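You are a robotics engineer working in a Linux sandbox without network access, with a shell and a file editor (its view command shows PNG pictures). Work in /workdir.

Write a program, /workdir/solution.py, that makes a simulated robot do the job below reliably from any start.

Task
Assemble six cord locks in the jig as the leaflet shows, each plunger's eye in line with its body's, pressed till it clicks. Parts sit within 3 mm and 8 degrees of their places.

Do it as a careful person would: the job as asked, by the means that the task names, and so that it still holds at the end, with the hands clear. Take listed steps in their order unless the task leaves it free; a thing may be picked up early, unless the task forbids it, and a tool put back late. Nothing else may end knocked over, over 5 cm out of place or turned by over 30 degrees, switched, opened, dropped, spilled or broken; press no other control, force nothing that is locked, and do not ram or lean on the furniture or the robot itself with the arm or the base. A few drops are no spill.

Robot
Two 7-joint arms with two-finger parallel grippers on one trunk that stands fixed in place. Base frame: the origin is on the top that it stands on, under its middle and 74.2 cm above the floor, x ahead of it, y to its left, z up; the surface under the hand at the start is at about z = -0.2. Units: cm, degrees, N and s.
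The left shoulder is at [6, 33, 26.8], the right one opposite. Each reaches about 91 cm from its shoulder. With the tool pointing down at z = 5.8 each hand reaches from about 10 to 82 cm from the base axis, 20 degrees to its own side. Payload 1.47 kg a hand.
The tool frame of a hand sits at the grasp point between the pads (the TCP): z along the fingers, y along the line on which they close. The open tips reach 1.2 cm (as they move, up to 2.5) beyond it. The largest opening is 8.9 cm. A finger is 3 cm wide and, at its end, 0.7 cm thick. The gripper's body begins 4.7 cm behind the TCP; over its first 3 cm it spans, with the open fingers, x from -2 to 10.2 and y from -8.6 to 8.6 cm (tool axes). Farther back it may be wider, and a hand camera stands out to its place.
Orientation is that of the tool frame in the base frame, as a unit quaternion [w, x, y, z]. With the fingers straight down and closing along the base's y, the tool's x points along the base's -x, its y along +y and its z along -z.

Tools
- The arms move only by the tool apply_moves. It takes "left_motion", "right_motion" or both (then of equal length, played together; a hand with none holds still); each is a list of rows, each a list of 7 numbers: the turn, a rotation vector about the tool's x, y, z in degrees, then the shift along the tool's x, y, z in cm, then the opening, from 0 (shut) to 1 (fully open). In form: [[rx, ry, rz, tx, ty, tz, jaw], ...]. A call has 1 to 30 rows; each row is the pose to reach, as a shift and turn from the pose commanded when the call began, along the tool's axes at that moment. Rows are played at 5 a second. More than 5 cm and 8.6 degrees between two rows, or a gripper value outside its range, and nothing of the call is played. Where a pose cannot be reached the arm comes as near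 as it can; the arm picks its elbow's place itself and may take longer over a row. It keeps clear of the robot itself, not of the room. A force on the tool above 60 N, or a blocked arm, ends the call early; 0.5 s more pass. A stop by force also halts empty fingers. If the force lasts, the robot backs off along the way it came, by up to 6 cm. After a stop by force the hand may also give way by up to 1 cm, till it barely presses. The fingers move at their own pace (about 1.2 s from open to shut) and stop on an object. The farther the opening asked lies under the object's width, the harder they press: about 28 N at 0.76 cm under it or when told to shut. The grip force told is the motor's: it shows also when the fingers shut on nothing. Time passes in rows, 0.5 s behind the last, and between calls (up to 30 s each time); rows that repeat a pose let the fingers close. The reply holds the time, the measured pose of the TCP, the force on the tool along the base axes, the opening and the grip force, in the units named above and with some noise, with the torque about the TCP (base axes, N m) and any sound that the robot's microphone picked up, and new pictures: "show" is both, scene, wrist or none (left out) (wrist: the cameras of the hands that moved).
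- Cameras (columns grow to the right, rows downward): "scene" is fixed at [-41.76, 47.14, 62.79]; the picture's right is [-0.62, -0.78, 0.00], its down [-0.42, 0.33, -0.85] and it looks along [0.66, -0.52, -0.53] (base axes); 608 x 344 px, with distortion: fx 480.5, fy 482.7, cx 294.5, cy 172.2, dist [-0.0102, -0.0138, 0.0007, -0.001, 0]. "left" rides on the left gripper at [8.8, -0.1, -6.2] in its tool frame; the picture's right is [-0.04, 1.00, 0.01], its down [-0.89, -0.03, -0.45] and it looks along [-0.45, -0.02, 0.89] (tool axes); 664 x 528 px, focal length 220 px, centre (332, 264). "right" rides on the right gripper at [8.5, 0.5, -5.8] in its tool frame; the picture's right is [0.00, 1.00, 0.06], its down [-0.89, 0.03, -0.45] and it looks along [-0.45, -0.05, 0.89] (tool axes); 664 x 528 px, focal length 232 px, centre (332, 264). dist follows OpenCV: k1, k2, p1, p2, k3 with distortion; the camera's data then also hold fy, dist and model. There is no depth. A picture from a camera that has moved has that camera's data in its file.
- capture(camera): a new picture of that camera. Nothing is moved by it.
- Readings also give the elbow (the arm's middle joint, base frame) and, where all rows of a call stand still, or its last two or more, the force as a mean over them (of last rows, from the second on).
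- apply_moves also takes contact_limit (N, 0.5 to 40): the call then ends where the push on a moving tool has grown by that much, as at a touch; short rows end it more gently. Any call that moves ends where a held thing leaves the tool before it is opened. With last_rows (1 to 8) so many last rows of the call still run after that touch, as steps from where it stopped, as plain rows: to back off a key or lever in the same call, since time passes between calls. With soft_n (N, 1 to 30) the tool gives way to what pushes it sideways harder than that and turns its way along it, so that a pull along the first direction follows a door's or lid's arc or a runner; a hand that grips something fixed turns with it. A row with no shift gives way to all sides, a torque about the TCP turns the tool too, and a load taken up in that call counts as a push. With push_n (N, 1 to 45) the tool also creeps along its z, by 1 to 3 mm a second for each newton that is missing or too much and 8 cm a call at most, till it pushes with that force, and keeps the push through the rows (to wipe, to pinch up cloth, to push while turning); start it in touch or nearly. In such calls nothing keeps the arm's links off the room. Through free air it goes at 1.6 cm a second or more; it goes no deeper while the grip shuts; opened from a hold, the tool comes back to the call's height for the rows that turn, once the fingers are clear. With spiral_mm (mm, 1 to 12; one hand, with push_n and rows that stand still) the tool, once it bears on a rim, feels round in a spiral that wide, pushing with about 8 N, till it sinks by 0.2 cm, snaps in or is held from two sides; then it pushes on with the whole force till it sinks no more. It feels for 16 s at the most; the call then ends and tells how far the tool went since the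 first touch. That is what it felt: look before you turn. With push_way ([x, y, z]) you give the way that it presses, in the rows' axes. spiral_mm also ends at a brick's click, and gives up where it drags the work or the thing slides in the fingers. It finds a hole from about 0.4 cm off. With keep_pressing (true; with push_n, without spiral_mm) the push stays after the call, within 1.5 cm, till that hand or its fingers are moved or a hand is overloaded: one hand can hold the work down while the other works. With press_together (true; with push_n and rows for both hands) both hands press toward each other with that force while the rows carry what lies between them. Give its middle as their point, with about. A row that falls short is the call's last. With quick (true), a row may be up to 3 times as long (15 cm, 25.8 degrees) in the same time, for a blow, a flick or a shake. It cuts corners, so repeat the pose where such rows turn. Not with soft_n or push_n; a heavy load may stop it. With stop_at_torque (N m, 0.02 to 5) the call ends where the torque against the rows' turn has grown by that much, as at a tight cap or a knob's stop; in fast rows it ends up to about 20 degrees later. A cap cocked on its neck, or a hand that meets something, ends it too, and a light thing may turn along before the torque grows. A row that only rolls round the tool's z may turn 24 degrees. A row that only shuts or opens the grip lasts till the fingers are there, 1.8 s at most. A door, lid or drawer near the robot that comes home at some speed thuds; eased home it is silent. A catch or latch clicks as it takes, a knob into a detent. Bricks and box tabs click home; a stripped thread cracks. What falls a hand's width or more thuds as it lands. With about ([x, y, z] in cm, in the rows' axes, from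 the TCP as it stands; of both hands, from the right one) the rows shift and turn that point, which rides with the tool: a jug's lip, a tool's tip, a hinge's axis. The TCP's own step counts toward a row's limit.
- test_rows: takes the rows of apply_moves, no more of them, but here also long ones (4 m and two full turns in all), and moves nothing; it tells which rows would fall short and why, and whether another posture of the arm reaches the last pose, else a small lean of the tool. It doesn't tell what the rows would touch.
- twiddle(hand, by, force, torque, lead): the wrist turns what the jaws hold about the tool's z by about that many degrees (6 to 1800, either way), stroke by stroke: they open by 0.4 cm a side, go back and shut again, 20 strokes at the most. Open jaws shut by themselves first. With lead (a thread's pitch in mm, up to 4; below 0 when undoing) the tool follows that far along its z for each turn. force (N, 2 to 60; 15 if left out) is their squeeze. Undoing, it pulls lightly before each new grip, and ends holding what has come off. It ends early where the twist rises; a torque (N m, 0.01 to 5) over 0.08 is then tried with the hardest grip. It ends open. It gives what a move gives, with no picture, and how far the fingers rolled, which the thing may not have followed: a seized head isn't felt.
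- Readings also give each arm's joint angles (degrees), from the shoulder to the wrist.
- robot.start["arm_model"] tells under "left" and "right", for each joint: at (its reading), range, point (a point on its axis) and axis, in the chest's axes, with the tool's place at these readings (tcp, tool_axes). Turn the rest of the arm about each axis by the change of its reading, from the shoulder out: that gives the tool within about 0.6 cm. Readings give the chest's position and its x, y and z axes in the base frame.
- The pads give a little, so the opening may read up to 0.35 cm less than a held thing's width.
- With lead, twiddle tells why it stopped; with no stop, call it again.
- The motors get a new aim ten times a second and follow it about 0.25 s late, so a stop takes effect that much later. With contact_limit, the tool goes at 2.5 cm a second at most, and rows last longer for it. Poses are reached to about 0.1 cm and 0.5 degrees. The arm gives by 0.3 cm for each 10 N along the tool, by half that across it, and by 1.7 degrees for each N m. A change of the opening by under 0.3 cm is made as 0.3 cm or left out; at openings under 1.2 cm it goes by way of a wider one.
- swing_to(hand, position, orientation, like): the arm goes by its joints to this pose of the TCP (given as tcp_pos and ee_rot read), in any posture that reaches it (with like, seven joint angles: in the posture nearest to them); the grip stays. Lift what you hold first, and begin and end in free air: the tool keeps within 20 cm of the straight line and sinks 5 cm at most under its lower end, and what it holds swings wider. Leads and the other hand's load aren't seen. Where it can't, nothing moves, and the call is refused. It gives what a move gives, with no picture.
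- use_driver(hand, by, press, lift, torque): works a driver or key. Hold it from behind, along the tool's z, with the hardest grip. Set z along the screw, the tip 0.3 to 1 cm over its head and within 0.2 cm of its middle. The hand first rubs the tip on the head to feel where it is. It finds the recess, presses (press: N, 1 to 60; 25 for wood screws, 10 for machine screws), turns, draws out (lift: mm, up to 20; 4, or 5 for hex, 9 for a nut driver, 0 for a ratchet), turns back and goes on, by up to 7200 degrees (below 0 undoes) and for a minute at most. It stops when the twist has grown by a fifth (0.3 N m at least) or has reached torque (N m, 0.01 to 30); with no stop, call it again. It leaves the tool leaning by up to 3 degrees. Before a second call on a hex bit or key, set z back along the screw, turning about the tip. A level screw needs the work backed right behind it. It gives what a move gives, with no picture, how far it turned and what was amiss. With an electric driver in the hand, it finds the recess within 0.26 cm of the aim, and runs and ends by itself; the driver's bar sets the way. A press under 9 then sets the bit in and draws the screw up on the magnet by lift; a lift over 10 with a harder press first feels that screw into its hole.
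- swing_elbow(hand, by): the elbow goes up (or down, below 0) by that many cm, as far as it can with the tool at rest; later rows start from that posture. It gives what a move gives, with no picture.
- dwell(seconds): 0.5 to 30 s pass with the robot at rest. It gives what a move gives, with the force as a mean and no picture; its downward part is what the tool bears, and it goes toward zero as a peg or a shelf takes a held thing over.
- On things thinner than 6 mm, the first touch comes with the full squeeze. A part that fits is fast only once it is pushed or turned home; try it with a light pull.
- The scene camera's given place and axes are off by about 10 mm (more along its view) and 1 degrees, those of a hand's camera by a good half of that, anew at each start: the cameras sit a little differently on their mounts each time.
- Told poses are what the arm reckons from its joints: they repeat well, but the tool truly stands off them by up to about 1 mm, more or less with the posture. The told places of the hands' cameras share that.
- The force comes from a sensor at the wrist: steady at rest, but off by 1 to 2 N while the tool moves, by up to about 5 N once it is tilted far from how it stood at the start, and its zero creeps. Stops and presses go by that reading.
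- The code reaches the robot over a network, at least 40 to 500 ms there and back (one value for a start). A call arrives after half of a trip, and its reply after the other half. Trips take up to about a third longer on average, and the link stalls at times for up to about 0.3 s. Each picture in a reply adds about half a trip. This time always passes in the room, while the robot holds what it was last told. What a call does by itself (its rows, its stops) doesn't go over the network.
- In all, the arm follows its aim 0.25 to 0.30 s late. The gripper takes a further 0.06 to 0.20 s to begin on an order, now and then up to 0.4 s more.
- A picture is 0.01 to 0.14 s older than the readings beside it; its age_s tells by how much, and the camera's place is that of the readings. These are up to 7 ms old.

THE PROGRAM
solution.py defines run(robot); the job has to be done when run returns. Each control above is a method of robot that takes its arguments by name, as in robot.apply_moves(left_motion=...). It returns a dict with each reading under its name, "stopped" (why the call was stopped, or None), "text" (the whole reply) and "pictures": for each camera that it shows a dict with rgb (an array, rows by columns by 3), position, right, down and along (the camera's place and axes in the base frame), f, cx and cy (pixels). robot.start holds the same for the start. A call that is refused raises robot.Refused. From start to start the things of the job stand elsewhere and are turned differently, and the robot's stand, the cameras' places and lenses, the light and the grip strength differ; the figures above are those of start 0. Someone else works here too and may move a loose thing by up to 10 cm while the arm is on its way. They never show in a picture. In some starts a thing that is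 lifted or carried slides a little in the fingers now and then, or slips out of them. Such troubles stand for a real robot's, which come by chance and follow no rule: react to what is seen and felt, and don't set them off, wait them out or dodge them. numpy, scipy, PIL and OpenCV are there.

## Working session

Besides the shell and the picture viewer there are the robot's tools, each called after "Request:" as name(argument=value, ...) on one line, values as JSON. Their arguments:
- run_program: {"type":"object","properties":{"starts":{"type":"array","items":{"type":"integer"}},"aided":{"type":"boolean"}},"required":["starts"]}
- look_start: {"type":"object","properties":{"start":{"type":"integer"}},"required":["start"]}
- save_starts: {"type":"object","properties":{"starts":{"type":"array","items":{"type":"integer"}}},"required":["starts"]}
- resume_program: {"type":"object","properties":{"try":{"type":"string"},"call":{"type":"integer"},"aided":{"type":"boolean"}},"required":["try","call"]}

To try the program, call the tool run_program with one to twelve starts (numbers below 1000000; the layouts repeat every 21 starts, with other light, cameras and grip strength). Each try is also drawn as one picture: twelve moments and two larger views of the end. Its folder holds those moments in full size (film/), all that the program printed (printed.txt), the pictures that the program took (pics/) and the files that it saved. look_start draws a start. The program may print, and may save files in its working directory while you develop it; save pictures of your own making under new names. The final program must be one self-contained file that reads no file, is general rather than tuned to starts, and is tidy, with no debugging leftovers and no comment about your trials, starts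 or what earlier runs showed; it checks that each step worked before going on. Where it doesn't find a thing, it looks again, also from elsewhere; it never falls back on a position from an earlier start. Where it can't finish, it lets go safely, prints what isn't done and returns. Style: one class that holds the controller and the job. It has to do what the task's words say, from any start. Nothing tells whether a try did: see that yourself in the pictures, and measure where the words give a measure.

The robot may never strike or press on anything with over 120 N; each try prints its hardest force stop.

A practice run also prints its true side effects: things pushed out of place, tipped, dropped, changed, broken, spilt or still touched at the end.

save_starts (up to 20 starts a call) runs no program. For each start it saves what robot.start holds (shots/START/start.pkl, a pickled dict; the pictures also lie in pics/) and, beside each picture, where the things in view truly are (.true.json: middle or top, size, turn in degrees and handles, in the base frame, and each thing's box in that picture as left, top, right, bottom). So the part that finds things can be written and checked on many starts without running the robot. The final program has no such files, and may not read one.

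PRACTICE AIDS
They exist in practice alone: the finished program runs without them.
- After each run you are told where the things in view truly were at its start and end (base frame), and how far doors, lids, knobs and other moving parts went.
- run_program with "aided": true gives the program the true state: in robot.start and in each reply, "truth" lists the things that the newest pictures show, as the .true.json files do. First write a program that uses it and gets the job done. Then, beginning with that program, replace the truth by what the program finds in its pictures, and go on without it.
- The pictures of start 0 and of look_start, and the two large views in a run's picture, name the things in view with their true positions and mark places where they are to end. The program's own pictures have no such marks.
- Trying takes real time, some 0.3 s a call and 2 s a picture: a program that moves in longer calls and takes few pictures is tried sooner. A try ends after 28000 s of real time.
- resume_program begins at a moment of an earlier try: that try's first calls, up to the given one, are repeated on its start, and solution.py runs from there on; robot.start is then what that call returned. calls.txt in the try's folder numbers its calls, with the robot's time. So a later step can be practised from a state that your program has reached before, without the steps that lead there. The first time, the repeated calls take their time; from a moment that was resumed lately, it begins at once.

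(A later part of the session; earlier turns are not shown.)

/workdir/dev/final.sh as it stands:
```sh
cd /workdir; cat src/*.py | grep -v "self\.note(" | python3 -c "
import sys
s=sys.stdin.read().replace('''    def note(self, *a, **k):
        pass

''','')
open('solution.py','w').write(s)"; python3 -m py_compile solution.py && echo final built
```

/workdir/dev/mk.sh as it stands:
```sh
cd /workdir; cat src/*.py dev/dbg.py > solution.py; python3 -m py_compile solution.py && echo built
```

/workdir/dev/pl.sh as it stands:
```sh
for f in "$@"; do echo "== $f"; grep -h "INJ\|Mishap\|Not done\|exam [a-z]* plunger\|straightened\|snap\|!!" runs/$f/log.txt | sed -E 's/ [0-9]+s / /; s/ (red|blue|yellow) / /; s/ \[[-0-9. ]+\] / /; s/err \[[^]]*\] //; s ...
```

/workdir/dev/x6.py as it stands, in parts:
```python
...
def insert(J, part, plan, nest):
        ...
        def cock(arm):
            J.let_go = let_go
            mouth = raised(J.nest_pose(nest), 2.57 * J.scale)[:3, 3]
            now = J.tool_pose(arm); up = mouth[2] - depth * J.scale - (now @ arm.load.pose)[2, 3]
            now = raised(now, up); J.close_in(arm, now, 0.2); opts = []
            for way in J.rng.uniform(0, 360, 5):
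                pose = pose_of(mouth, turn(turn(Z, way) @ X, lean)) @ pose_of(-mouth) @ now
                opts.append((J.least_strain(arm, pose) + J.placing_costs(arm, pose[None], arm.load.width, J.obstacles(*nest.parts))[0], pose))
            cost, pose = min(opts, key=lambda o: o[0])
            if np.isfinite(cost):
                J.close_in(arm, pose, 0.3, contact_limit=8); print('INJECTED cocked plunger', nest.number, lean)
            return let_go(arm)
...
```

```bash
cd /workdir && sed -n 16,40p runs/055_start30030/log.txt | cut -c1-150; sed -n 72,259p src/30_move.py; grep -n "def gaps" -A22 src/20_kin.py
```

```text
#157 383s hover red body [ 20.7 -21.5   1. ] err [-0.06 -0.03 -0.07] tilt 0/0 dyaw -0.5 jigyaw 81.1 quality=0.75 moved=0.02
#163 394s over red body [23.8 17.6  5.1] err [ 0.02  0.04 -0.  ] tilt 0/0 dyaw -0.2 jigyaw 0.1 
#165 399s lower red body [23.8 17.6  5.1]  x=0.0 y=0.0 short=-0.0 depth=0.88 force=[-0.5  0.3  3.1] stop=False
#173 418s exam red body [23.8 17.6  1.6] err [ 0.01 -0.03  0.03] tilt 1/0 dyaw 0.3 jigyaw 0.1 quality=0.65 body=0.46 yaw=0.46 lean=1.21 aside=0.08 pro
#187 short right [-4. 16. 26.] [-0.1  0.   2.9] [ 0.  0. -0.] [ 72.   6.  31. 110.  -4.  64.  89.] gaps [-3.6 10.8  6.5]
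#194 467s inspect yellow body [2.6 9.6 1. ] err [-0.02  0.02 -0.07] tilt 0/0 dyaw -0.7 jigyaw -44.9 quality=0.62 spot=1.0
#194 467s plan yellow body [2.6 9.6 1. ] right cost 1.1 lean 0/0 camz 0.0 open 0.9 load [-1.08  0.    4.11] goal [24.08 13.89  0.36] 
#196 474s hover yellow body [2.6 9.6 1. ] err [-0.02  0.02 -0.07] tilt 0/0 dyaw -0.7 jigyaw -44.9 quality=0.73 moved=0.04
#202 488s over yellow body [24.1 13.9  5.1] err [ 0.01 -0.   -0.03] tilt 0/0 dyaw -0.1 jigyaw 0.1 
#204 493s lower yellow body [24.1 13.9  5.1]  x=0.0 y=0.0 short=-0.03 depth=0.88 force=[-0.1 -0.2  1.3] stop=False
#212 506s exam yellow body [24.1 13.9  1.6] err [0.02 0.   0.01] tilt 1/0 dyaw 1.0 jigyaw 0.1 quality=0.71 body=1.18 yaw=1.18 lean=1.03 aside=0.07 pro
#218 519s inspect yellow body [ 8.3 -6.9  1. ] err [-0.04 -0.03 -0.07] tilt 0/0 dyaw -0.5 jigyaw -44.9 quality=0.61 spot=1.0
#218 519s plan yellow body [ 8.3 -6.9  1. ] left cost 1.5 lean 15/15 camz -0.3 open 0.9 load [-0.02 -0.    4.04] goal [24.4  10.17  0.36] 
Mishap: the arm found no free way
#218 at go_on_with>fit_part>pick_up>hover
#237 558s inspect yellow body [ 8.3 -6.9  1. ] err [-0.04 -0.04 -0.07] tilt 0/0 dyaw -1.2 jigyaw -44.9 quality=0.71 spot=1.0
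#237 558s plan yellow body [ 8.3 -6.9  1. ] left cost 1.7 lean 15/15 camz -0.3 open 0.9 load [-0.02 -0.    4.04] goal [24.4  10.17  0.36] 
Mishap: the arm found no free way
#237 at go_on_with>fit_part>pick_up>hover
#257 612s inspect yellow body [ 8.3 -6.9  1. ] err [-0.02 -0.03 -0.07] tilt 0/0 dyaw 0.0 jigyaw -44.9 quality=0.69 spot=1.0
#257 612s plan yellow body [ 8.3 -6.9  1. ] left cost 2.1 lean 30/30 camz -0.5 open 0.9 load [ 1.55 -0.    3.84] goal [24.4  10.17  0.36] 
#264 630s hover yellow body [ 8.3 -6.9  1. ] err [-0.02 -0.03 -0.07] tilt 0/0 dyaw 0.0 jigyaw -44.9 quality=0.68 moved=0.12
#271 642s over yellow body [24.4 10.2  5.1] err [-0.04  0.03 -0.04] tilt 0/0 dyaw 0.6 jigyaw -0.9 
#273 646s lower yellow body [24.4 10.2  5.1]  x=0.0 y=0.0 short=0.65 depth=0.88 force=[-0.5  0.   0.5] stop=True
#276 652s lower yellow body [24.4 10.2  5.1]  x=0.13 y=0.0 short=-0.03 depth=0.88 force=[1.9 2.8 3.2] stop=False
    def trail(self, arm, joints, poses):
        """The posture in which the arm ends if its tool follows the poses; None if it cannot."""
        trail = [joints]
        for pose in poses:
            joints = self.follow(arm, joints, pose)
            if joints is None or np.abs(joints - trail[-1]).max() > 35 or self.margins(arm, joints).min() < 0:
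                return None
            trail.append(joints)
        return joints if self.way_is_free(arm, np.array(trail)) else None

    def retreat(self, arm, joints, pose):
        """The stop to which the tool can edge away from a pose where the arm is hemmed in."""
        def nudged(by):
            return pose_of(pose[:3, 3] + by[:3], turn(Z, 4 * by[3]) @ pose[:3, :3])

        poses, nudges = [pose], 1.5 * unit(list(itertools.product((0, 1, -1), repeat=4)))
        while len(poses) < 16 and self.gaps(arm, joints[None])[0] < (4 if poses[1:] else 2.5):
            near = [self.follow(arm, joints, nudged(by)) for by in np.eye(5)]
            if any(posture is None for posture in near):
                break
            trials = near[4] + nudges @ (near[:4] - near[4])
            gaps = np.c_[np.transpose(self.gaps(arm, trials)), self.margins(arm, trials) / 2]
            best = np.argmin(np.sum(np.maximum(0, 5 - gaps) ** 2, 1))
            if best == 0:
                break
            joints, pose = trials[best], nudged(nudges[best])
            poses.append(pose)
        return Record(joints=joints, poses=poses)

    def back_off(self, arm):
        self.play(arm, self.retreat(arm, self.joints(arm), arm.aim).poses[1:])

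    @staticmethod
    def to_open_space(arm, pose):
        """The level shift that brings a pose to the free space in front of the arm."""
        return np.r_[[29, arm.points[0, 1] / 3] - pose[:2, 3], 0]

    def straight_ways(self, arm, goal, *onward):
        """Yield the free ways of the tool to a pose and onward, low ones first, each with its last posture."""
        spin = angle_about(Z, arm.aim[:3, 1], goal[:3, 1])
        for lift, bow in ((None, 0), (0, 0), (3, 0), (3, 0.6), (9, 0), (9, 1)):
            for by in sorted(spin + np.array([0, 360, -360]), key=abs)[:2]:
                if lift is None:
                    poses = self.line(arm.aim, goal, spin=by)
                else:
                    height = max(arm.aim[2, 3], goal[2, 3]) + lift
                    begin, end = (raised(pose, height - pose[2, 3]) for pose in (arm.aim, goal))
                    across = self.line(begin, end, spin=by)
                    half = (len(across) + 1) // 2
                    via, share = across[half - 1], half / len(across)
                    via = pose_of(bow * self.to_open_space(arm, via)) @ via
                    poses = (self.line(arm.aim, begin) + self.line(begin, via, spin=by * share)
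                             + self.line(via, end, spin=by * (1 - share)) + self.line(end, goal))
                joints = self.trail(arm, self.joints(arm), poses)
                if joints is not None and onward:
                    joints = self.trail(arm, joints, onward)
                if joints is not None:
                    yield [*poses, *onward], joints

    def ways_out(self, arm, joints, pose):
        """The stops that the tool can reach from a pose by going up and toward open space."""
        stops = [Record(joints=joints, poses=[pose])]
        for lift, share in ((6, 0), (15, 0), (27, 0), (2, 0.5), (9, 0.5), (9, 1)):
            top = raised(pose, lift)
            poses = [pose, *self.line(pose, top),
                     *self.line(top, pose_of(share * self.to_open_space(arm, top)) @ top)]
            stops.append(Record(joints=self.trail(arm, joints, poses), poses=poses))
        return [stop for stop in stops if stop.joints is not None]

    def swing_cost(self, arm, start, end):
        """What speaks against a swing: nearness to the robot itself; infinite if it is not free."""
        joints = np.linspace(start, end, int(np.abs(end - start)[:6].max() / 3) + 12)
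        way = self.forward(arm, joints)[:, :3, 3]
        chord = way[-1] - way[0]
        share = np.clip((way - way[0]) @ chord / max(chord @ chord, 1e-6), 0, 1)
        if (np.linalg.norm(way - way[0] - np.outer(share, chord), axis=1).max() > 18
                or way[:, 2].min() < way[[0, -1], 2].min() - 4 or not self.way_is_free(arm, joints)):
            return np.inf
        return 80 * max(0, 4 - self.gaps(arm, joints)[0].min())

    def route(self, arm, goals, refused):
        """The best chain of stops, joined by swings, from here to one of the goals; or None."""
        starts, between = self.ways_out(arm, self.joints(arm), arm.aim), []
        for joints in np.linspace(starts[0].joints, goals[0].joints, 3):
            heading = angle_about(Z, X, self.forward(arm, joints)[:3, 3] - arm.points[0])
            joints = self.upright(arm, heading, joints[6])
            between.append(Record(joints=joints, poses=[self.forward(arm, joints)]))
        chains = [(first, *via, last) for first in starts for last in goals
                  for count in range(4) for via in itertools.combinations(between, count)]
        costs = np.array([12.0 * (len(chain[0].poses) + len(chain[-1].poses)) for chain in chains])
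        unchecked = {}
        for i, chain in enumerate(chains):
            for a, b in zip(chain, chain[1:]):
                costs[i] += np.linalg.norm(a.joints - b.joints) + 40
                unchecked.setdefault((id(a), id(b)), []).append(i)
        while np.isfinite(costs.min()):
            chain = chains[costs.argmin()]
            legs = [(a, b) for a, b in zip(chain, chain[1:]) if (id(a), id(b)) in unchecked]
            if not legs:
                return chain
            a, b = legs[0]
            alike = sum((550 / (1 + np.abs(leg - [a.joints, b.joints]).max())) ** 2 for leg in refused)
            costs[unchecked.pop((id(a), id(b)))] += alike + self.swing_cost(arm, a.joints, b.joints)
        return None

    def swing_leg(self, arm, joints, pose, splits=2):
        """One swing to a pose and posture, made in halves where the robot refuses it whole."""
        try:
            self.reply = self.robot.swing_to(
                hand=arm.hand, position=pose[:3, 3].tolist(), like=joints.tolist(),
                orientation=np.roll(Rotation.from_matrix(pose[:3, :3]).as_quat(), 1).tolist())
        except self.robot.Refused:
            if not splits:
                raise
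            half = (self.joints(arm) + joints) / 2
            return (self.swing_leg(arm, half, self.forward(arm, half), splits - 1)
                    and self.swing_leg(arm, joints, pose, splits - 1))
        return self.arrived(arm, [pose]) and np.abs(self.joints(arm) - joints).max() < 20

    def swing(self, arm, joints, pose):
        """Bring the tool to a pose and the arm to a posture; False if there is no free way."""
        goals, refused = self.ways_out(arm, joints, pose), []
        for _ in range(6):
            stops = self.route(arm, goals, refused)
            if not stops or not self.play(arm, stops[0].poses[1:]):
                return False
            try:
                for stop in stops[1:]:
                    if not self.swing_leg(arm, stop.joints, stop.poses[-1]):
                        return False
                return self.play(arm, stop.poses[-2::-1])
            except self.robot.Refused:
                refused.append(np.array([self.joints(arm), stop.joints]))
        return False

    def park(self, arm):
        goal = self.parking(arm)
        if np.abs(self.joints(arm) - goal).max() < 10:
            return True
        self.back_off(arm)
        return self.swing(arm, goal, self.forward(arm, goal))

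    def travel(self, arm, pose, hover=0.0):
        """Bring the tool through free air to a pose, or over it, with the other arm parked.

        A hand that carries a part keeps low, so it rather puts up with an awkward posture.
        """
        (joints, cost), goal = self.postures(arm, pose), raised(pose, hover)
        if not len(joints) or not self.park(self.other(arm)):
            return False
        rank = cost + np.linalg.norm(joints - self.joints(arm), axis=1) / 300
        for tolerated in cost.min() + np.array([5 if arm.load else 1, 5, 10, 50]):
            self.back_off(arm)
            best, untried = joints[rank.argmin()], rank.min() < 100
            rank[np.abs(joints - best).max(1) < 20] += 100
            over = self.follow(arm, best, goal)
            if over is None:
                continue
            gate = self.retreat(arm, over, goal)
            for poses, last in itertools.islice(self.straight_ways(arm, *gate.poses[::-1]), 2):
                last = self.follow(arm, last, pose)
                if last is not None and self.strain(arm, last[None])[0] < tolerated:
                    if self.play(arm, poses):
                        return True
                    break
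            if untried and self.swing(arm, gate.joints, gate.poses[-1]) and self.play(arm, gate.poses[-2::-1]):
                return True
        return False

    def hover(self, arm, pose):
        if not self.travel(arm, pose, HOVER):
            self.setbacks.append((arm, pose))
            raise RuntimeError("the arm found no free way")

    def easiest(self, options, patience=600):
        """Yield options (arm, pose, cost), best first, with the arm's strain counted in."""
        queue = [(option.cost, i, False) for i, option in enumerate(options)]
        heapq.heapify(queue)
        while queue:
            cost, i, counted = heapq.heappop(queue)
            if counted:
                options[i].cost = cost
                yield options[i]
            elif patience > 0:
                patience -= 1
                cost += self.least_strain(options[i].arm, options[i].pose)
                if np.isfinite(cost):
                    heapq.heappush(queue, (cost, i, True))
140:    def gaps(self, arm, joints, other_joints=None):
141-        """For each posture: the gap to the robot itself, of the links to the room, of the hand."""
142-        middles, radii = self.arm_balls(arm, joints)
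143-        other, count = self.other(arm), len(ARM_BALLS)
144-        theirs, their_radii = self.arm_balls(
145-            other, self.joints(other) if other_joints is None else other_joints)
146-
147-        def between(mine, far, far_radii):
148-            apart = np.linalg.norm(middles[:, mine, None] - far[..., None, :, :], axis=-1)
149-            return (apart - radii[mine, None] - far_radii).min((1, 2))
150-
151-        own = np.min([between(slice(16, None), middles[:, :2], radii[:2]) - 3.2,
152-                      between(slice(16, None), middles[:, 2:10], radii[2:10]) - 2.0,
153-                      between(slice(count + 1, None), middles[:, 10:18], radii[10:18]) + 1.5,
154-                      between(slice(5, None), theirs, their_radii) - 2.2,
155-                      clearance(middles[:, 5:], radii[5:], self.trunk)], axis=0)
156-        room = self.furniture() + self.fences
157-        return (own, clearance(middles[:, 5:count], radii[5:count], room),
158-                clearance(middles[:, count:], radii[count:], room + self.feet + self.part_boxes()))
159-
160-    @staticmethod
161-    def margins(arm, joints):
162-        return np.minimum(joints - arm.limits[:, 0], arm.limits[:, 1] - joints)
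```

```bash
cd /workdir && sed -i 's/            J.let_go = let_go/            del J.let_go/' dev/x6.py && sh dev/mk.sh && cat dev/x6.py >> solution.py
```

```text
built
```

Request:
run_program(starts=[71418,72469], aided=true)

```text
start 71418: the program ran to its end; ended at 1337 s after 641 calls; force stops 0; side effects: none; picture: runs/056_start71418/film.png
truly, at the start (base frame, cm): cord lock body middle [18.8, 2.6, 0.8], turned -180.0 degrees; small spring middle [30.2, 1.0, 0.2], turned -55.0 degrees; cord lock body middle [38.5, -25.0, 0.8], turned 85.0 degrees; small spring middle [29.5, -17.0, 0.2], turned 27.0 degrees; cord lock body middle [40.9, -13.3, 0.8], turned -85.0 degrees; small spring middle [16.6, -2.7, 0.2], turned 82.0 degrees; cord lock body middle [35.1, -0.8, 0.8], turned -35.0 degrees; cord lock body middle [19.1, -24.7, 0.8], turned 160.0 degrees; small spring middle [36.1, -30.8, 0.2], turned 162.0 degrees; loose plunger middle [31.1, 6.4, 0.2], turned -154.0 degrees; loose plunger middle [42.7, 3.8, 0.2], turned 32.0 degrees; loose plunger middle [15.1, 9.1, 0.2], turned 59.0 degrees; loose plunger middle [43.3, -9.7, 0.2], turned -32.0 degrees; loose plunger middle [31.8, 13.8, 0.2], turned -84.0 degrees; leaflet middle [57.6, -6.0, 13.0], turned -93.0 degrees; plunger rack middle [35.2, 12.0, 0.2], turned -91.0 degrees
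truly, at the end (base frame, cm): cord lock body middle [25.6, 13.1, 1.4], turned -88.0 degrees; cord lock body middle [25.6, 9.5, 1.4], turned 95.0 degrees; cord lock body middle [25.5, 2.3, 1.4], turned -94.0 degrees; cord lock body middle [25.5, 5.9, 1.4], turned -93.0 degrees; cord lock body middle [25.5, -1.4, 1.4], turned 88.0 degrees; loose plunger middle [25.5, -1.4, 2.6], turned -88.0 degrees; loose plunger middle [25.6, 9.5, 2.6], turned 91.0 degrees; loose plunger middle [25.5, 2.3, 2.6], turned -87.0 degrees; loose plunger middle [25.5, 5.9, 2.6], turned -92.0 degrees; loose plunger middle [25.6, 13.1, 2.6], turned -90.0 degrees; loose plunger middle [31.8, 13.8, 0.2], turned -84.0 degrees; plunger rack middle [35.2, 12.0, 0.2], turned -91.0 degrees; spring rack middle [34.9, -13.9, 0.2], turned -96.0 degrees; leaflet middle [57.6, -6.0, 13.0], turned -93.0 degrees; stock box middle [60.3, 32.6, 5.0], turned 162.0 degrees; sample case cover middle [34.5, 48.8, 1.2], turned -85.0 degrees
cpu 199 clicked 5 refused 0 / 31 mishaps 0

start 72469: the program ran to its end; ended at 1233 s after 599 calls; force stops 0; side effects: none; picture: runs/056_start72469/film.png
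truly, at the start (base frame, cm): cord lock body middle [26.9, -11.7, 1.1], turned 99.0 degrees; small spring middle [30.7, 29.6, 0.5], turned -56.0 degrees; cord lock body middle [31.9, 17.5, 1.1], turned 10.0 degrees; cord lock body middle [18.2, 9.3, 1.1], turned 45.0 degrees; small spring middle [30.5, -9.1, 0.5], turned -20.0 degrees; cord lock body middle [12.5, -3.0, 1.1], turned -153.0 degrees; small spring middle [35.9, 7.3, 0.5], turned 70.0 degrees; cord lock body middle [36.1, -31.9, 1.1], turned 96.0 degrees; small spring middle [39.6, -22.4, 0.5], turned -141.0 degrees; cord lock body middle [25.1, 5.5, 1.1], turned 108.0 degrees; small spring middle [45.6, 1.4, 0.5], turned -28.0 degrees; loose plunger middle [37.1, -26.5, 0.5], turned -62.0 degrees; loose plunger middle [34.3, -12.3, 0.5], turned -169.0 degrees; loose plunger middle [34.2, -0.5, 0.5], turned 28.0 degrees; loose plunger middle [45.3, 24.4, 0.5], turned -65.0 degrees; loose plunger middle [23.4, 12.7, 0.5], turned -178.0 degrees
truly, at the end (base frame, cm): cord lock body middle [27.4, 18.9, 1.8], turned -88.0 degrees; cord lock body middle [28.0, 15.0, 1.8], turned 97.0 degrees; cord lock body middle [28.5, 10.9, 1.8], turned 98.0 degrees; cord lock body middle [29.0, 6.9, 1.8], turned -80.0 degrees; small spring middle [35.9, 7.3, 0.5], turned 70.0 degrees; cord lock body middle [29.5, 2.9, 1.8], turned 98.0 degrees; cord lock body middle [25.1, 5.5, 1.1], turned 108.0 degrees; loose plunger middle [27.4, 18.9, 3.2], turned -86.0 degrees; loose plunger middle [34.3, -12.3, 0.5], turned -169.0 degrees; loose plunger middle [29.0, 6.9, 3.2], turned -80.0 degrees; loose plunger middle [28.5, 10.9, 3.2], turned -81.0 degrees; loose plunger middle [29.6, 2.9, 3.2], turned -80.0 degrees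; loose plunger middle [28.0, 15.0, 3.2], turned -80.0 degrees; plunger rack middle [38.1, 18.9, 0.5], turned -82.0 degrees; spring rack middle [40.5, -6.7, 0.5], turned -82.0 degrees; leaflet middle [62.1, 0.5, 13.6], turned -86.0 degrees
cpu 172 clicked 5 refused 0 / 30 mishaps 0
```

```bash
cd /workdir && sh dev/final.sh && cp solution.py dev/final_v6.py; awk 'length>120' solution.py | wc -l; grep -n -i "note(\|truth\|pickle\|open(" solution.py; sh dev/pl.sh 056_start71418 056_start72469 | sed 's/ force=\[[^]]*\]//'
```

```text
final built
0
== 056_start71418
#141 straightened body by=3.07 stop=False
INJECTED cocked 1 19
#360 exam tilt 1/0 jigyaw -3.3 q=0.7 body=1.16 yaw=-3.56 proud=0.03
#366 straightened by=4.14 stop=False
#376 exam tilt 0/0 jigyaw 0.7 q=0.7 body=4.6 yaw=1.73 proud=0.03
#381 press heard=snap
#391 exam tilt 0/0 jigyaw 0.7 q=0.76 body=2.65 yaw=0.72 proud=-0.09
#419 straightened body by=11.0 stop=False
INJECTED twist 2
#428 exam tilt 0/0 jigyaw 8.7 q=0.7 body=5.9 yaw=8.23 proud=0.03
#434 straightened by=-5.73 stop=False
#442 exam tilt 0/0 jigyaw 2.7 q=0.64 body=3.51 yaw=2.2 proud=0.01
#447 press heard=snap
#455 exam tilt 1/0 jigyaw 1.7 q=0.69 body=3.8 yaw=1.76 proud=-0.11
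INJECTED cocked 3 14
#481 exam tilt 1/0 jigyaw -1.3 q=0.69 body=-0.91 yaw=-1.24 proud=0.03
#486 press heard=snap
#494 exam tilt 0/0 jigyaw -1.3 q=0.7 body=-2.58 yaw=-1.31 proud=-0.09
INJECTED cocked 4 25
#540 exam tilt 26/27 jigyaw -1.3 q=0.66 body=0.19 yaw=-0.99 proud=0.63
#547 straightened by=1.09 stop=False
#555 exam tilt 1/0 jigyaw 3.7 q=0.74 body=-1.92 yaw=1.8 proud=0.03
#561 press heard=snap
#569 exam tilt 1/0 jigyaw 3.7 q=0.75 body=0.93 yaw=2.46 proud=-0.07
INJECTED cocked 5 32
#612 exam tilt 15/16 jigyaw -0.3 q=0.63 body=-1.51 yaw=0.38 proud=0.54
#620 straightened by=-1.13 stop=False
#628 exam tilt 1/0 jigyaw 2.7 q=0.68 body=-1.75 yaw=1.86 proud=0.03
#633 press heard=snap
#641 exam tilt 0/0 jigyaw 2.7 q=0.73 body=-3.58 yaw=2.36 proud=-0.07
Not done: nest 6 has no body.
== 056_start72469
#358 straightened body by=-18.0 stop=False
INJECTED twist 1
#367 exam tilt 1/0 jigyaw -17.6 q=0.79 body=-6.68 yaw=-16.51 proud=0.03
#374 straightened by=14.01 stop=False
#383 exam tilt 1/0 jigyaw -3.6 q=0.77 body=-6.52 yaw=-3.59 proud=0.03
#389 press heard=snap
#397 exam tilt 1/0 jigyaw -3.6 q=0.81 body=-6.13 yaw=-4.06 proud=-0.08
INJECTED cocked 2 19
#425 exam tilt 1/0 jigyaw 2.4 q=0.74 body=-0.72 yaw=1.15 proud=0.01
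#430 press heard=snap
#438 exam tilt 0/0 jigyaw 2.4 q=0.8 body=-0.89 yaw=2.7 proud=-0.09
#465 exam tilt 1/0 jigyaw 1.4 q=0.8 body=0.74 yaw=1.45 proud=0.02
#470 press heard=snap
#478 exam tilt 1/0 jigyaw 1.4 q=0.81 body=-0.47 yaw=0.9 proud=-0.08
INJECTED cocked 4 25
#526 exam tilt 2/0 jigyaw 2.4 q=0.74 body=2.25 yaw=3.05 proud=0.03
#532 press heard=snap
#540 exam tilt 2/0 jigyaw 2.4 q=0.83 body=2.39 yaw=2.51 proud=-0.08
INJECTED cocked 5 14
#586 exam tilt 1/0 jigyaw 2.4 q=0.75 body=-0.42 yaw=2.23 proud=0.03
#591 press heard=snap
#599 exam tilt 0/0 jigyaw 2.4 q=0.78 body=1.17 yaw=2.17 proud=-0.08
Not done: nest 6 has no body.
```

```bash
cd /workdir && python3 -m pyflakes solution.py 2>&1 | head; python3 - <<'E'
import re,ast
s=open('solution.py').read(); t=ast.parse(s)
names=[n.name for n in ast.walk(t) if isinstance(n,ast.FunctionDef)]+[x.id for n in t.body if isinstance(n,ast.Assign) for tt in n.targets for x in ast.walk(tt) if isinstance(x,ast.Name)]
print('unused',[n for n in names if len(re.findall(r'\b'+n+r'\b',s))<2])
print([80010+1050*i+l for i,l in enumerate((15,17,4,12,14,0,1,2,3,5,6,7,8,9,10,11,13,16,18,19,20))], 80010%21)
E
```

```text
python3.13: No module named pyflakes
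unused ['__init__']
[80025, 81077, 82114, 83172, 84224, 85260, 86311, 87362, 88413, 89465, 90516, 91567, 92618, 93669, 94720, 95771, 96823, 97876, 98928, 99979, 101030] 0
```

Request:
run_program(starts=[80025,81077,82114,83172,84224,85260,86311,87362,88413,89465,90516])

```text
start 80025: the program ran to its end; ended at 1429 s after 689 calls; force stops 0; side effects: none; picture: runs/057_start80025/film.png
truly, at the start (base frame, cm): cord lock body middle [49.8, -69.7, 0.2], turned -123.0 degrees; small spring middle [54.5, -43.5, -0.4], turned -166.0 degrees; cord lock body middle [39.6, -39.7, 0.2], turned -86.0 degrees; small spring middle [42.1, -11.4, -0.4], turned -80.0 degrees; cord lock body middle [45.4, -58.5, 0.2], turned -5.0 degrees; small spring middle [34.8, -11.8, -0.4], turned -73.0 degrees; cord lock body middle [50.6, -17.0, 0.2], turned -135.0 degrees; small spring middle [51.8, -65.1, -0.4], turned -12.0 degrees; cord lock body middle [40.8, -50.8, 0.2], turned 173.0 degrees; small spring middle [39.6, -57.1, -0.4], turned -163.0 degrees; cord lock body middle [43.2, -43.9, 0.2], turned 109.0 degrees; small spring middle [36.0, -36.1, -0.4], turned 25.0 degrees; loose plunger middle [26.4, -18.6, -0.3], turned -98.0 degrees; loose plunger middle [34.3, -31.6, -0.3], turned 152.0 degrees; loose plunger middle [39.4, -19.6, -0.3], turned 21.0 degrees; loose plunger middle [31.9, -44.5, -0.3], turned -74.0 degrees
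truly, at the end (base frame, cm): cord lock body middle [44.5, -36.5, 0.8], turned 126.0 degrees; small spring middle [36.2, -24.9, 0.4], turned 27.0 degrees; cord lock body middle [38.4, -27.8, 0.8], turned -54.0 degrees; small spring middle [46.6, -39.3, 0.4], turned -162.0 degrees; cord lock body middle [42.4, -33.5, 0.8], turned 125.0 degrees; small spring middle [40.4, -30.7, 0.4], turned -93.0 degrees; cord lock body middle [40.4, -30.7, 0.8], turned -55.0 degrees; cord lock body middle [36.3, -24.9, 0.8], turned 125.0 degrees; cord lock body middle [46.5, -39.3, 0.8], turned 126.0 degrees; small spring middle [38.3, -27.8, 0.4], turned 5.0 degrees; loose plunger middle [44.5, -36.5, 2.0], turned -55.0 degrees; loose plunger middle [38.4, -27.8, 2.0], turned -54.0 degrees; loose plunger middle [42.4, -33.5, 2.0], turned -55.0 degrees; loose plunger middle [40.4, -30.7, 2.0], turned -55.0 degrees; loose plunger middle [36.3, -24.9, 2.0], turned -52.0 degrees; loose plunger middle [46.5, -39.3, 2.0], turned 128.0 degrees
Done: the blue cord lock in nest 1.
Done: the red cord lock in nest 2.
Done: the yellow cord lock in nest 3.
Done: the yellow cord lock in nest 4.
Done: the blue cord lock in nest 5.
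Done: the red cord lock in nest 6.

start 81077: the program ran to its end; ended at 1584 s after 756 calls; force stops 0; side effects: none; picture: runs/057_start81077/film.png
truly, at the start (base frame, cm): cord lock body middle [14.8, -18.8, 1.2], turned -139.0 degrees; small spring middle [45.6, 8.5, 0.5], turned 101.0 degrees; cord lock body middle [38.2, -28.0, 1.2], turned 121.0 degrees; small spring middle [36.3, -17.1, 0.5], turned 80.0 degrees; cord lock body middle [42.9, -0.8, 1.2], turned 127.0 degrees; small spring middle [39.9, -14.9, 0.5], turned 39.0 degrees; cord lock body middle [26.6, -21.7, 1.2], turned 121.0 degrees; small spring middle [18.0, -14.3, 0.5], turned -93.0 degrees; cord lock body middle [9.7, -11.3, 1.2], turned -125.0 degrees; small spring middle [31.5, -2.1, 0.5], turned -101.0 degrees; cord lock body middle [0.8, -17.2, 1.2], turned 54.0 degrees; small spring middle [33.7, -30.1, 0.5], turned -28.0 degrees; loose plunger middle [49.1, 1.0, 0.6], turned 2.0 degrees; loose plunger middle [18.5, -30.2, 0.6], turned -77.0 degrees; loose plunger middle [19.1, -0.2, 0.6], turned -78.0 degrees; loose plunger middle [19.2, -23.8, 0.6], turned -62.0 degrees
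truly, at the end (base frame, cm): cord lock body middle [28.7, 3.0, 1.8], turned -105.0 degrees; cord lock body middle [27.7, -0.9, 1.8], turned -105.0 degrees; cord lock body middle [26.7, -4.7, 1.8], turned -105.0 degrees; cord lock body middle [25.7, -8.5, 1.8], turned 75.0 degrees; cord lock body middle [24.7, -12.3, 1.8], turned -105.0 degrees; cord lock body middle [23.6, -16.2, 1.8], turned -105.0 degrees; loose plunger middle [24.7, -12.3, 3.2], turned -105.0 degrees; loose plunger middle [27.7, -0.9, 3.2], turned -105.0 degrees; loose plunger middle [26.7, -4.7, 3.2], turned -104.0 degrees; loose plunger middle [25.7, -8.5, 3.2], turned -102.0 degrees; loose plunger middle [28.7, 3.0, 3.2], turned 73.0 degrees; loose plunger middle [23.6, -16.2, 3.2], turned -107.0 degrees
Done: the yellow cord lock in nest 1.
Done: the blue cord lock in nest 2.
Done: the red cord lock in nest 3.
Done: the red cord lock in nest 4.
Done: the yellow cord lock in nest 5.
Done: the blue cord lock in nest 6.

start 82114: the program ran to its end; ended at 2070 s after 857 calls; force stops 0; side effects: none; picture: runs/057_start82114/film.png
truly, at the start (base frame, cm): cord lock body middle [17.4, -50.7, 0.8], turned -41.0 degrees; small spring middle [24.7, -31.1, 0.2], turned -77.0 degrees; cord lock body middle [38.1, -47.6, 0.8], turned -109.0 degrees; small spring middle [47.8, -31.0, 0.2], turned -163.0 degrees; cord lock body middle [16.7, -31.5, 0.8], turned 54.0 degrees; small spring middle [30.3, -47.1, 0.2], turned -73.0 degrees; cord lock body middle [25.9, -53.6, 0.8], turned -5.0 degrees; small spring middle [27.0, -49.8, 0.2], turned 120.0 degrees; cord lock body middle [45.1, -56.8, 0.8], turned -118.0 degrees; small spring middle [35.7, -34.5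, 0.2], turned 150.0 degrees; cord lock body middle [48.0, -48.8, 0.8], turned -125.0 degrees; small spring middle [38.0, -58.9, 0.2], turned 125.0 degrees; loose plunger middle [35.6, -1.4, 0.2], turned -32.0 degrees; loose plunger middle [16.0, -26.4, 0.2], turned 29.0 degrees; loose plunger middle [24.3, -16.7, 0.2], turned -107.0 degrees; loose plunger middle [43.9, -11.8, 0.2], turned 79.0 degrees
truly, at the end (base frame, cm): cord lock body middle [30.6, -32.4, 1.3], turned -81.0 degrees; cord lock body middle [31.1, -36.0, 1.3], turned -81.0 degrees; cord lock body middle [29.5, -25.3, 1.3], turned 98.0 degrees; cord lock body middle [30.0, -28.9, 1.3], turned 98.0 degrees; cord lock body middle [28.5, -18.2, 1.3], turned -82.0 degrees; cord lock body middle [29.0, -21.8, 1.3], turned -81.0 degrees; loose plunger middle [30.6, -32.4, 2.6], turned -79.0 degrees; loose plunger middle [31.1, -36.0, 2.6], turned -82.0 degrees; loose plunger middle [30.0, -28.9, 2.6], turned -83.0 degrees; loose plunger middle [29.5, -25.3, 2.6], turned -82.0 degrees; loose plunger middle [28.5, -18.2, 2.6], turned -84.0 degrees; loose plunger middle [29.0, -21.8, 2.6], turned -86.0 degrees
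Mishap: the body would not go in
Mishap: the part slipped out of the fingers
Mishap: the part slipped out of the fingers
Done: the blue cord lock in nest 1.
Done: the red cord lock in nest 2.
Done: the yellow cord lock in nest 3.
Done: the yellow cord lock in nest 4.
Done: the blue cord lock in nest 5.
Done: the red cord lock in nest 6.

start 83172: the program ran to its end; ended at 1796 s after 764 calls; force stops 0; side effects: none; picture: runs/057_start83172/film.png
truly, at the start (base frame, cm): cord lock body middle [14.8, -1.9, 0.3], turned -102.0 degrees; cord lock body middle [5.5, -9.3, 0.3], turned 14.0 degrees; cord lock body middle [34.9, -9.2, 0.3], turned -177.0 degrees; cord lock body middle [36.2, -33.7, 0.3], turned -63.0 degrees; cord lock body middle [22.5, -26.8, 0.3], turned -35.0 degrees; loose plunger middle [17.4, -14.3, -0.2], turned 54.0 degrees; loose plunger middle [34.9, -20.7, -0.3], turned 167.0 degrees; loose plunger middle [24.6, -13.4, -0.3], turned 123.0 degrees; loose plunger middle [33.5, 25.2, -0.3], turned -30.0 degrees; loose plunger middle [25.2, 7.7, 0.6], turned -27.0 degrees; loose plunger middle [40.6, 1.5, -0.3], turned -88.0 degrees; leaflet middle [54.1, -8.6, 12.4], turned -107.0 degrees; plunger rack middle [34.1, 3.9, 1.2], turned -102.0 degrees; spring rack middle [29.0, -20.5, -0.3], turned -102.0 degrees; stop collar middle [28.8, -60.8, -2.5], turned -153.0 degrees; return spring middle [20.9, -59.2, -0.8], turned -107.0 degrees
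truly, at the end (base frame, cm): cord lock body middle [24.3, 3.7, 0.9], turned 78.0 degrees; cord lock body middle [23.6, -0.1, 0.9], turned -102.0 degrees; cord lock body middle [22.8, -3.8, 0.9], turned 78.0 degrees; cord lock body middle [22.0, -7.5, 0.9], turned -102.0 degrees; cord lock body middle [21.2, -11.3, 0.9], turned -102.0 degrees; loose plunger middle [22.0, -7.5, 2.2], turned 78.0 degrees; loose plunger middle [21.2, -11.3, 2.2], turned -104.0 degrees; loose plunger middle [22.8, -3.8, 2.2], turned -101.0 degrees; loose plunger middle [23.6, -0.1, 2.2], turned -102.0 degrees; loose plunger middle [25.1, 7.4, 2.2], turned 79.0 degrees; loose plunger middle [24.3, 3.7, 2.2], turned -103.0 degrees
Done: the blue cord lock in nest 1.
Done: the red cord lock in nest 2.
Done: the yellow cord lock in nest 3.
Done: the yellow cord lock in nest 4.
Done: the blue cord lock in nest 5.
Done: the red cord lock in nest 6.

start 84224: the program ran to its end; ended at 1497 s after 694 calls; force stops 0; side effects: none; picture: runs/057_start84224/film.png
truly, at the start (base frame, cm): cord lock body middle [38.1, -38.8, 1.2], turned -1.0 degrees; small spring middle [43.7, -43.2, 0.6], turned -177.0 degrees; cord lock body middle [48.1, -18.1, 1.2], turned 129.0 degrees; small spring middle [27.1, -21.8, 0.6], turned 74.0 degrees; cord lock body middle [29.0, -50.3, 1.2], turned 104.0 degrees; small spring middle [51.1, -24.2, 0.6], turned -92.0 degrees; cord lock body middle [22.9, -20.4, 1.2], turned 127.0 degrees; small spring middle [45.8, -9.0, 0.6], turned -25.0 degrees; cord lock body middle [34.2, -38.7, 1.2], turned 2.0 degrees; small spring middle [43.3, -46.8, 0.6], turned 141.0 degrees; cord lock body middle [41.2, -54.3, 1.2], turned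 -31.0 degrees; small spring middle [22.8, -34.7, 0.6], turned 0.0 degrees; loose plunger middle [27.2, -25.8, 0.6], turned -36.0 degrees; loose plunger middle [29.2, -0.3, 0.6], turned -22.0 degrees; loose plunger middle [46.8, 2.4, 0.6], turned -51.0 degrees; loose plunger middle [42.7, -2.4, 0.6], turned 140.0 degrees
truly, at the end (base frame, cm): cord lock body middle [34.2, -24.1, 1.8], turned 104.0 degrees; cord lock body middle [31.4, -13.0, 1.8], turned -77.0 degrees; cord lock body middle [33.2, -20.4, 1.8], turned 105.0 degrees; cord lock body middle [32.3, -16.7, 1.8], turned -75.0 degrees; cord lock body middle [30.4, -9.3, 1.8], turned 105.0 degrees; cord lock body middle [35.2, -27.7, 1.8], turned 104.0 degrees; loose plunger middle [30.4, -9.3, 3.1], turned 107.0 degrees; loose plunger middle [31.4, -13.0, 3.1], turned 105.0 degrees; loose plunger middle [32.3, -16.7, 3.1], turned 103.0 degrees; loose plunger middle [33.2, -20.4, 3.1], turned -75.0 degrees; loose plunger middle [34.2, -24.1, 3.1], turned 103.0 degrees; loose plunger middle [35.2, -27.7, 3.1], turned -75.0 degrees
Done: the blue cord lock in nest 1.
Done: the red cord lock in nest 2.
Done: the yellow cord lock in nest 3.
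Done: the yellow cord lock in nest 4.
Done: the blue cord lock in nest 5.
Done: the red cord lock in nest 6.

start 85260: the program ran to its end; ended at 1660 s after 771 calls; force stops 0; side effects: none; picture: runs/057_start85260/film.png
truly, at the start (base frame, cm): cord lock body middle [34.3, -27.5, 1.1], turned -164.0 degrees; small spring middle [26.9, 27.7, 0.4], turned 83.0 degrees; cord lock body middle [16.0, 11.2, 1.1], turned 127.0 degrees; cord lock body middle [8.3, -6.9, 1.1], turned -130.0 degrees; small spring middle [19.9, 8.2, 0.4], turned 125.0 degrees; cord lock body middle [2.6, 9.6, 1.1], turned 50.0 degrees; cord lock body middle [44.3, -16.5, 1.1], turned 9.0 degrees; small spring middle [41.4, 13.8, 0.4], turned -4.0 degrees; cord lock body middle [26.2, -21.4, 1.1], turned 176.0 degrees; loose plunger middle [27.8, -2.0, 0.4], turned 170.0 degrees; loose plunger middle [18.6, 31.4, 0.4], turned 150.0 degrees; loose plunger middle [12.4, 6.0, 0.4], turned 107.0 degrees; loose plunger middle [33.9, 8.8, 0.4], turned 128.0 degrees; loose plunger middle [25.8, 37.6, 0.4], turned 139.0 degrees; loose plunger middle [19.8, -12.4, 0.4], turned 97.0 degrees; leaflet middle [56.1, 7.2, 14.1], turned -83.0 degrees
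truly, at the end (base frame, cm): cord lock body middle [24.7, 6.4, 1.6], turned 95.0 degrees; loose plunger middle [24.7, 6.4, 2.9], turned 94.0 degrees; loose plunger middle [25.0, 2.7, 2.9], turned -84.0 degrees; loose plunger middle [24.1, 13.9, 2.9], turned -85.0 degrees; loose plunger middle [24.4, 10.1, 2.9], turned -86.0 degrees; loose plunger middle [23.4, 21.3, 2.9], turned -81.0 degrees; loose plunger middle [23.8, 17.6, 2.9], turned 92.0 degrees
Mishap: the fingers did not get down to the plunger
Mishap: the fingers did not get down to the plunger
Done: the blue cord lock in nest 1.
Done: the red cord lock in nest 2.
Done: the yellow cord lock in nest 3.
Done: the yellow cord lock in nest 4.
Done: the blue cord lock in nest 5.
Done: the red cord lock in nest 6.

start 86311: the program ran to its end; ended at 1484 s after 703 calls; force stops 0; side effects: none; picture: runs/057_start86311/film.png
truly, at the start (base frame, cm): cord lock body middle [31.5, -35.1, 0.7], turned -123.0 degrees; small spring middle [25.0, -7.2, 0.0], turned 92.0 degrees; cord lock body middle [30.7, -15.5, 0.7], turned 104.0 degrees; small spring middle [17.4, -30.3, 0.0], turned -14.0 degrees; cord lock body middle [49.0, -17.9, 0.7], turned 61.0 degrees; small spring middle [20.0, 1.5, 0.0], turned -144.0 degrees; cord lock body middle [50.7, -27.4, 0.7], turned -145.0 degrees; small spring middle [32.4, 4.2, 0.0], turned -171.0 degrees; cord lock body middle [23.4, 9.1, 0.7], turned -89.0 degrees; small spring middle [34.4, -5.0, 0.0], turned 135.0 degrees; cord lock body middle [13.9, -1.1, 0.7], turned -178.0 degrees; small spring middle [22.5, -21.0, 0.0], turned 67.0 degrees; loose plunger middle [46.5, 7.9, 0.0], turned -100.0 degrees; loose plunger middle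 [25.9, 20.3, 0.0], turned 168.0 degrees; loose plunger middle [19.7, -7.1, 0.0], turned 110.0 degrees; loose plunger middle [39.5, 24.9, 0.0], turned 133.0 degrees
truly, at the end (base frame, cm): cord lock body middle [30.3, -8.1, 1.3], turned -82.0 degrees; cord lock body middle [29.2, -0.4, 1.3], turned -82.0 degrees; cord lock body middle [29.8, -4.3, 1.3], turned 98.0 degrees; loose plunger middle [27.4, 11.1, 2.6], turned 98.0 degrees; loose plunger middle [28.1, 7.2, 2.6], turned -79.0 degrees; loose plunger middle [28.6, 3.4, 2.6], turned 97.0 degrees; loose plunger middle [29.2, -0.4, 2.6], turned 100.0 degrees; loose plunger middle [29.8, -4.3, 2.6], turned 100.0 degrees; loose plunger middle [30.3, -8.1, 2.6], turned -83.0 degrees
Done: the blue cord lock in nest 1.
Done: the red cord lock in nest 2.
Done: the yellow cord lock in nest 3.
Done: the yellow cord lock in nest 4.
Done: the blue cord lock in nest 5.
Done: the red cord lock in nest 6.

start 87362: the program ran to its end; ended at 1538 s after 739 calls; force stops 0; side effects: none; picture: runs/057_start87362/film.png
truly, at the start (base frame, cm): cord lock body middle [49.7, -27.7, 0.5], turned 19.0 degrees; small spring middle [31.8, -27.5, -0.1], turned -163.0 degrees; cord lock body middle [21.2, -34.0, 0.5], turned -141.0 degrees; small spring middle [41.2, -38.0, -0.1], turned -84.0 degrees; cord lock body middle [15.3, -3.5, 0.5], turned -167.0 degrees; small spring middle [46.4, -36.8, -0.1], turned 36.0 degrees; cord lock body middle [36.9, -29.1, 0.5], turned -73.0 degrees; small spring middle [18.5, 0.9, -0.1], turned 78.0 degrees; cord lock body middle [10.9, -13.1, 0.5], turned -164.0 degrees; small spring middle [50.6, -18.2, -0.1], turned 175.0 degrees; loose plunger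 middle [46.1, -0.3, -0.1], turned 77.0 degrees; loose plunger middle [22.6, -7.8, -0.1], turned 166.0 degrees; loose plunger middle [37.2, -15.1, -0.1], turned -178.0 degrees; loose plunger middle [28.9, -23.4, -0.1], turned 166.0 degrees; leaflet middle [63.1, -3.3, 13.2], turned -80.0 degrees; spring rack middle [41.9, -15.0, -0.1], turned -82.0 degrees
truly, at the end (base frame, cm): cord lock body middle [30.8, -5.0, 1.1], turned 98.0 degrees; cord lock body middle [31.3, -8.6, 1.1], turned 98.0 degrees; cord lock body middle [30.3, -1.2, 1.1], turned -82.0 degrees; cord lock body middle [29.8, 2.4, 1.1], turned 99.0 degrees; cord lock body middle [28.7, 9.7, 1.1], turned 98.0 degrees; cord lock body middle [29.2, 6.1, 1.1], turned -82.0 degrees; loose plunger middle [30.8, -5.0, 2.3], turned 96.0 degrees; loose plunger middle [29.2, 6.1, 2.3], turned -83.0 degrees; loose plunger middle [29.8, 2.4, 2.3], turned 97.0 degrees; loose plunger middle [30.3, -1.2, 2.3], turned -81.0 degrees; loose plunger middle [28.7, 9.7, 2.3], turned 102.0 degrees; loose plunger middle [31.3, -8.6, 2.3], turned -84.0 degrees
Done: the blue cord lock in nest 1.
Done: the red cord lock in nest 2.
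Done: the yellow cord lock in nest 3.
Done: the yellow cord lock in nest 4.
Done: the blue cord lock in nest 5.
Done: the red cord lock in nest 6.

start 88413: the program ran to its end; ended at 1701 s after 736 calls; force stops 0; side effects: none; picture: runs/057_start88413/film.png
truly, at the start (base frame, cm): cord lock body middle [30.6, -16.1, 0.8], turned 165.0 degrees; small spring middle [42.5, -1.1, 0.2], turned -139.0 degrees; cord lock body middle [31.0, -12.8, 0.8], turned 82.0 degrees; small spring middle [20.3, -15.5, 0.2], turned -71.0 degrees; cord lock body middle [31.8, -27.2, 0.8], turned -127.0 degrees; small spring middle [45.0, -15.0, 0.2], turned -5.0 degrees; cord lock body middle [25.8, -27.6, 0.8], turned 175.0 degrees; small spring middle [19.1, 2.3, 0.2], turned -162.0 degrees; cord lock body middle [14.1, 11.4, 0.8], turned 137.0 degrees; small spring middle [20.1, -21.6, 0.2], turned 7.0 degrees; cord lock body middle [25.4, -9.3, 0.8], turned -40.0 degrees; small spring middle [32.5, -32.1, 0.2], turned 45.0 degrees; loose plunger middle [43.9, 25.3, 0.2], turned -35.0 degrees; loose plunger middle [17.5, 10.6, 0.2], turned 67.0 degrees; loose plunger middle [23.4, 0.9, 0.2], turned -99.0 degrees; loose plunger middle [15.2, -1.9, 0.2], turned 68.0 degrees
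truly, at the end (base frame, cm): cord lock body middle [26.9, 15.8, 1.4], turned -87.0 degrees; cord lock body middle [27.8, -2.6, 1.4], turned -88.0 degrees; cord lock body middle [27.3, 8.4, 1.4], turned -87.0 degrees; cord lock body middle [27.4, 4.8, 1.4], turned -87.0 degrees; cord lock body middle [27.6, 1.1, 1.4], turned 93.0 degrees; cord lock body middle [27.1, 12.2, 1.4], turned 93.0 degrees; loose plunger middle [26.9, 15.8, 2.6], turned -87.0 degrees; loose plunger middle [27.1, 12.2, 2.6], turned -88.0 degrees; loose plunger middle [27.4, 4.8, 2.6], turned -86.0 degrees; loose plunger middle [27.3, 8.4, 2.6], turned 94.0 degrees; loose plunger middle [27.6, 1.1, 2.6], turned -87.0 degrees; loose plunger middle [27.8, -2.6, 2.6], turned -85.0 degrees
Mishap: the part slipped out of the fingers
Mishap: the arm found no free way
Done: the blue cord lock in nest 1.
Done: the red cord lock in nest 2.
Done: the yellow cord lock in nest 3.
Done: the yellow cord lock in nest 4.
Done: the blue cord lock in nest 5.
Done: the red cord lock in nest 6.

start 89465: the program ran to its end; ended at 1404 s after 637 calls; force stops 0; side effects: none; picture: runs/057_start89465/film.png
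truly, at the start (base frame, cm): cord lock body middle [32.5, -30.9, 1.1], turned 142.0 degrees; small spring middle [24.7, -18.5, 0.2], turned 129.0 degrees; cord lock body middle [16.1, -28.8, 1.1], turned 101.0 degrees; small spring middle [13.0, -13.5, 0.4], turned -152.0 degrees; cord lock body middle [32.3, -23.2, 1.1], turned -92.0 degrees; small spring middle [18.8, -13.4, 0.4], turned -59.0 degrees; small spring middle [31.3, -20.1, 0.4], turned 141.0 degrees; cord lock body middle [44.6, -32.3, 1.1], turned 82.0 degrees; small spring middle [13.3, -17.3, 0.4], turned 14.0 degrees; cord lock body middle [32.7, -5.1, 1.1], turned -150.0 degrees; small spring middle [33.2, -11.6, 0.4], turned 77.0 degrees; loose plunger middle [31.3, 17.5, 0.4], turned -68.0 degrees; loose plunger middle [35.3, 25.0, 0.4], turned 84.0 degrees; loose plunger middle [44.3, -17.5, 0.4], turned 180.0 degrees; loose plunger middle [21.3, -7.7, 0.4], turned 25.0 degrees; loose plunger middle [45.6, -8.6, 0.4], turned -104.0 degrees
truly, at the end (base frame, cm): cord lock body middle [27.6, 6.6, 1.7], turned -89.0 degrees; cord lock body middle [28.1, -12.9, 1.7], turned 91.0 degrees; cord lock body middle [27.9, -5.1, 1.7], turned -88.0 degrees; cord lock body middle [27.8, -1.2, 1.7], turned -89.0 degrees; cord lock body middle [28.0, -9.0, 1.7], turned -88.0 degrees; cord lock body middle [27.7, 2.7, 1.7], turned -89.0 degrees; loose plunger middle [28.0, -9.0, 3.0], turned -88.0 degrees; loose plunger middle [27.7, 2.7, 3.0], turned -88.0 degrees; loose plunger middle [27.8, -1.2, 3.0], turned 92.0 degrees; loose plunger middle [27.9, -5.1, 3.0], turned -87.0 degrees; loose plunger middle [27.6, 6.6, 3.0], turned -89.0 degrees; loose plunger middle [28.1, -12.9, 3.0], turned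 -89.0 degrees
Done: the yellow cord lock in nest 1.
Done: the blue cord lock in nest 2.
Done: the red cord lock in nest 3.
Done: the red cord lock in nest 4.
Done: the yellow cord lock in nest 5.
Done: the blue cord lock in nest 6.

start 90516: the program ran to its end; ended at 1811 s after 704 calls; force stops 0; side effects: none; picture: runs/057_start90516/film.png
truly, at the start (base frame, cm): cord lock body middle [36.4, -12.9, 0.5], turned 140.0 degrees; small spring middle [26.0, -7.1, -0.2], turned 56.0 degrees; small spring middle [17.9, -29.9, -0.2], turned -96.0 degrees; cord lock body middle [36.2, -4.6, 0.5], turned 118.0 degrees; small spring middle [30.8, -22.8, -0.2], turned 92.0 degrees; cord lock body middle [12.2, 8.4, 0.5], turned 111.0 degrees; small spring middle [23.8, 3.8, -0.2], turned -86.0 degrees; cord lock body middle [29.2, -25.6, 0.5], turned 160.0 degrees; small spring middle [30.3, 10.2, -0.2], turned 41.0 degrees; cord lock body middle [32.1, -28.3, 0.5], turned -10.0 degrees; loose plunger middle [26.5, 35.0, -0.1], turned -46.0 degrees; loose plunger middle [35.9, 6.0, -0.1], turned -150.0 degrees; loose plunger middle [30.8, 25.5, -0.1], turned -120.0 degrees; loose plunger middle [18.5, 21.8, -0.1], turned -152.0 degrees; loose plunger middle [9.6, -9.8, -0.1], turned 28.0 degrees; loose plunger middle [33.2, 13.8, -0.1], turned 45.0 degrees
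truly, at the end (base frame, cm): cord lock body middle [16.1, 16.6, 1.1], turned -77.0 degrees; cord lock body middle [16.9, 12.8, 1.1], turned 102.0 degrees; cord lock body middle [18.7, 5.1, 1.1], turned -77.0 degrees; cord lock body middle [17.8, 8.9, 1.1], turned 103.0 degrees; cord lock body middle [19.5, 1.2, 1.1], turned 102.0 degrees; cord lock body middle [20.3, -2.6, 1.1], turned -78.0 degrees; loose plunger middle [19.5, 1.2, 2.5], turned -80.0 degrees; loose plunger middle [20.3, -2.6, 2.5], turned -78.0 degrees; loose plunger middle [18.7, 5.1, 2.5], turned -80.0 degrees; loose plunger middle [17.8, 8.9, 2.5], turned 104.0 degrees
Done: the blue cord lock in nest 1.
Done: the red cord lock in nest 2.
Done: the yellow cord lock in nest 3.
Done: the yellow cord lock in nest 4.
Done: the blue cord lock in nest 5.
Done: the red cord lock in nest 6.
```

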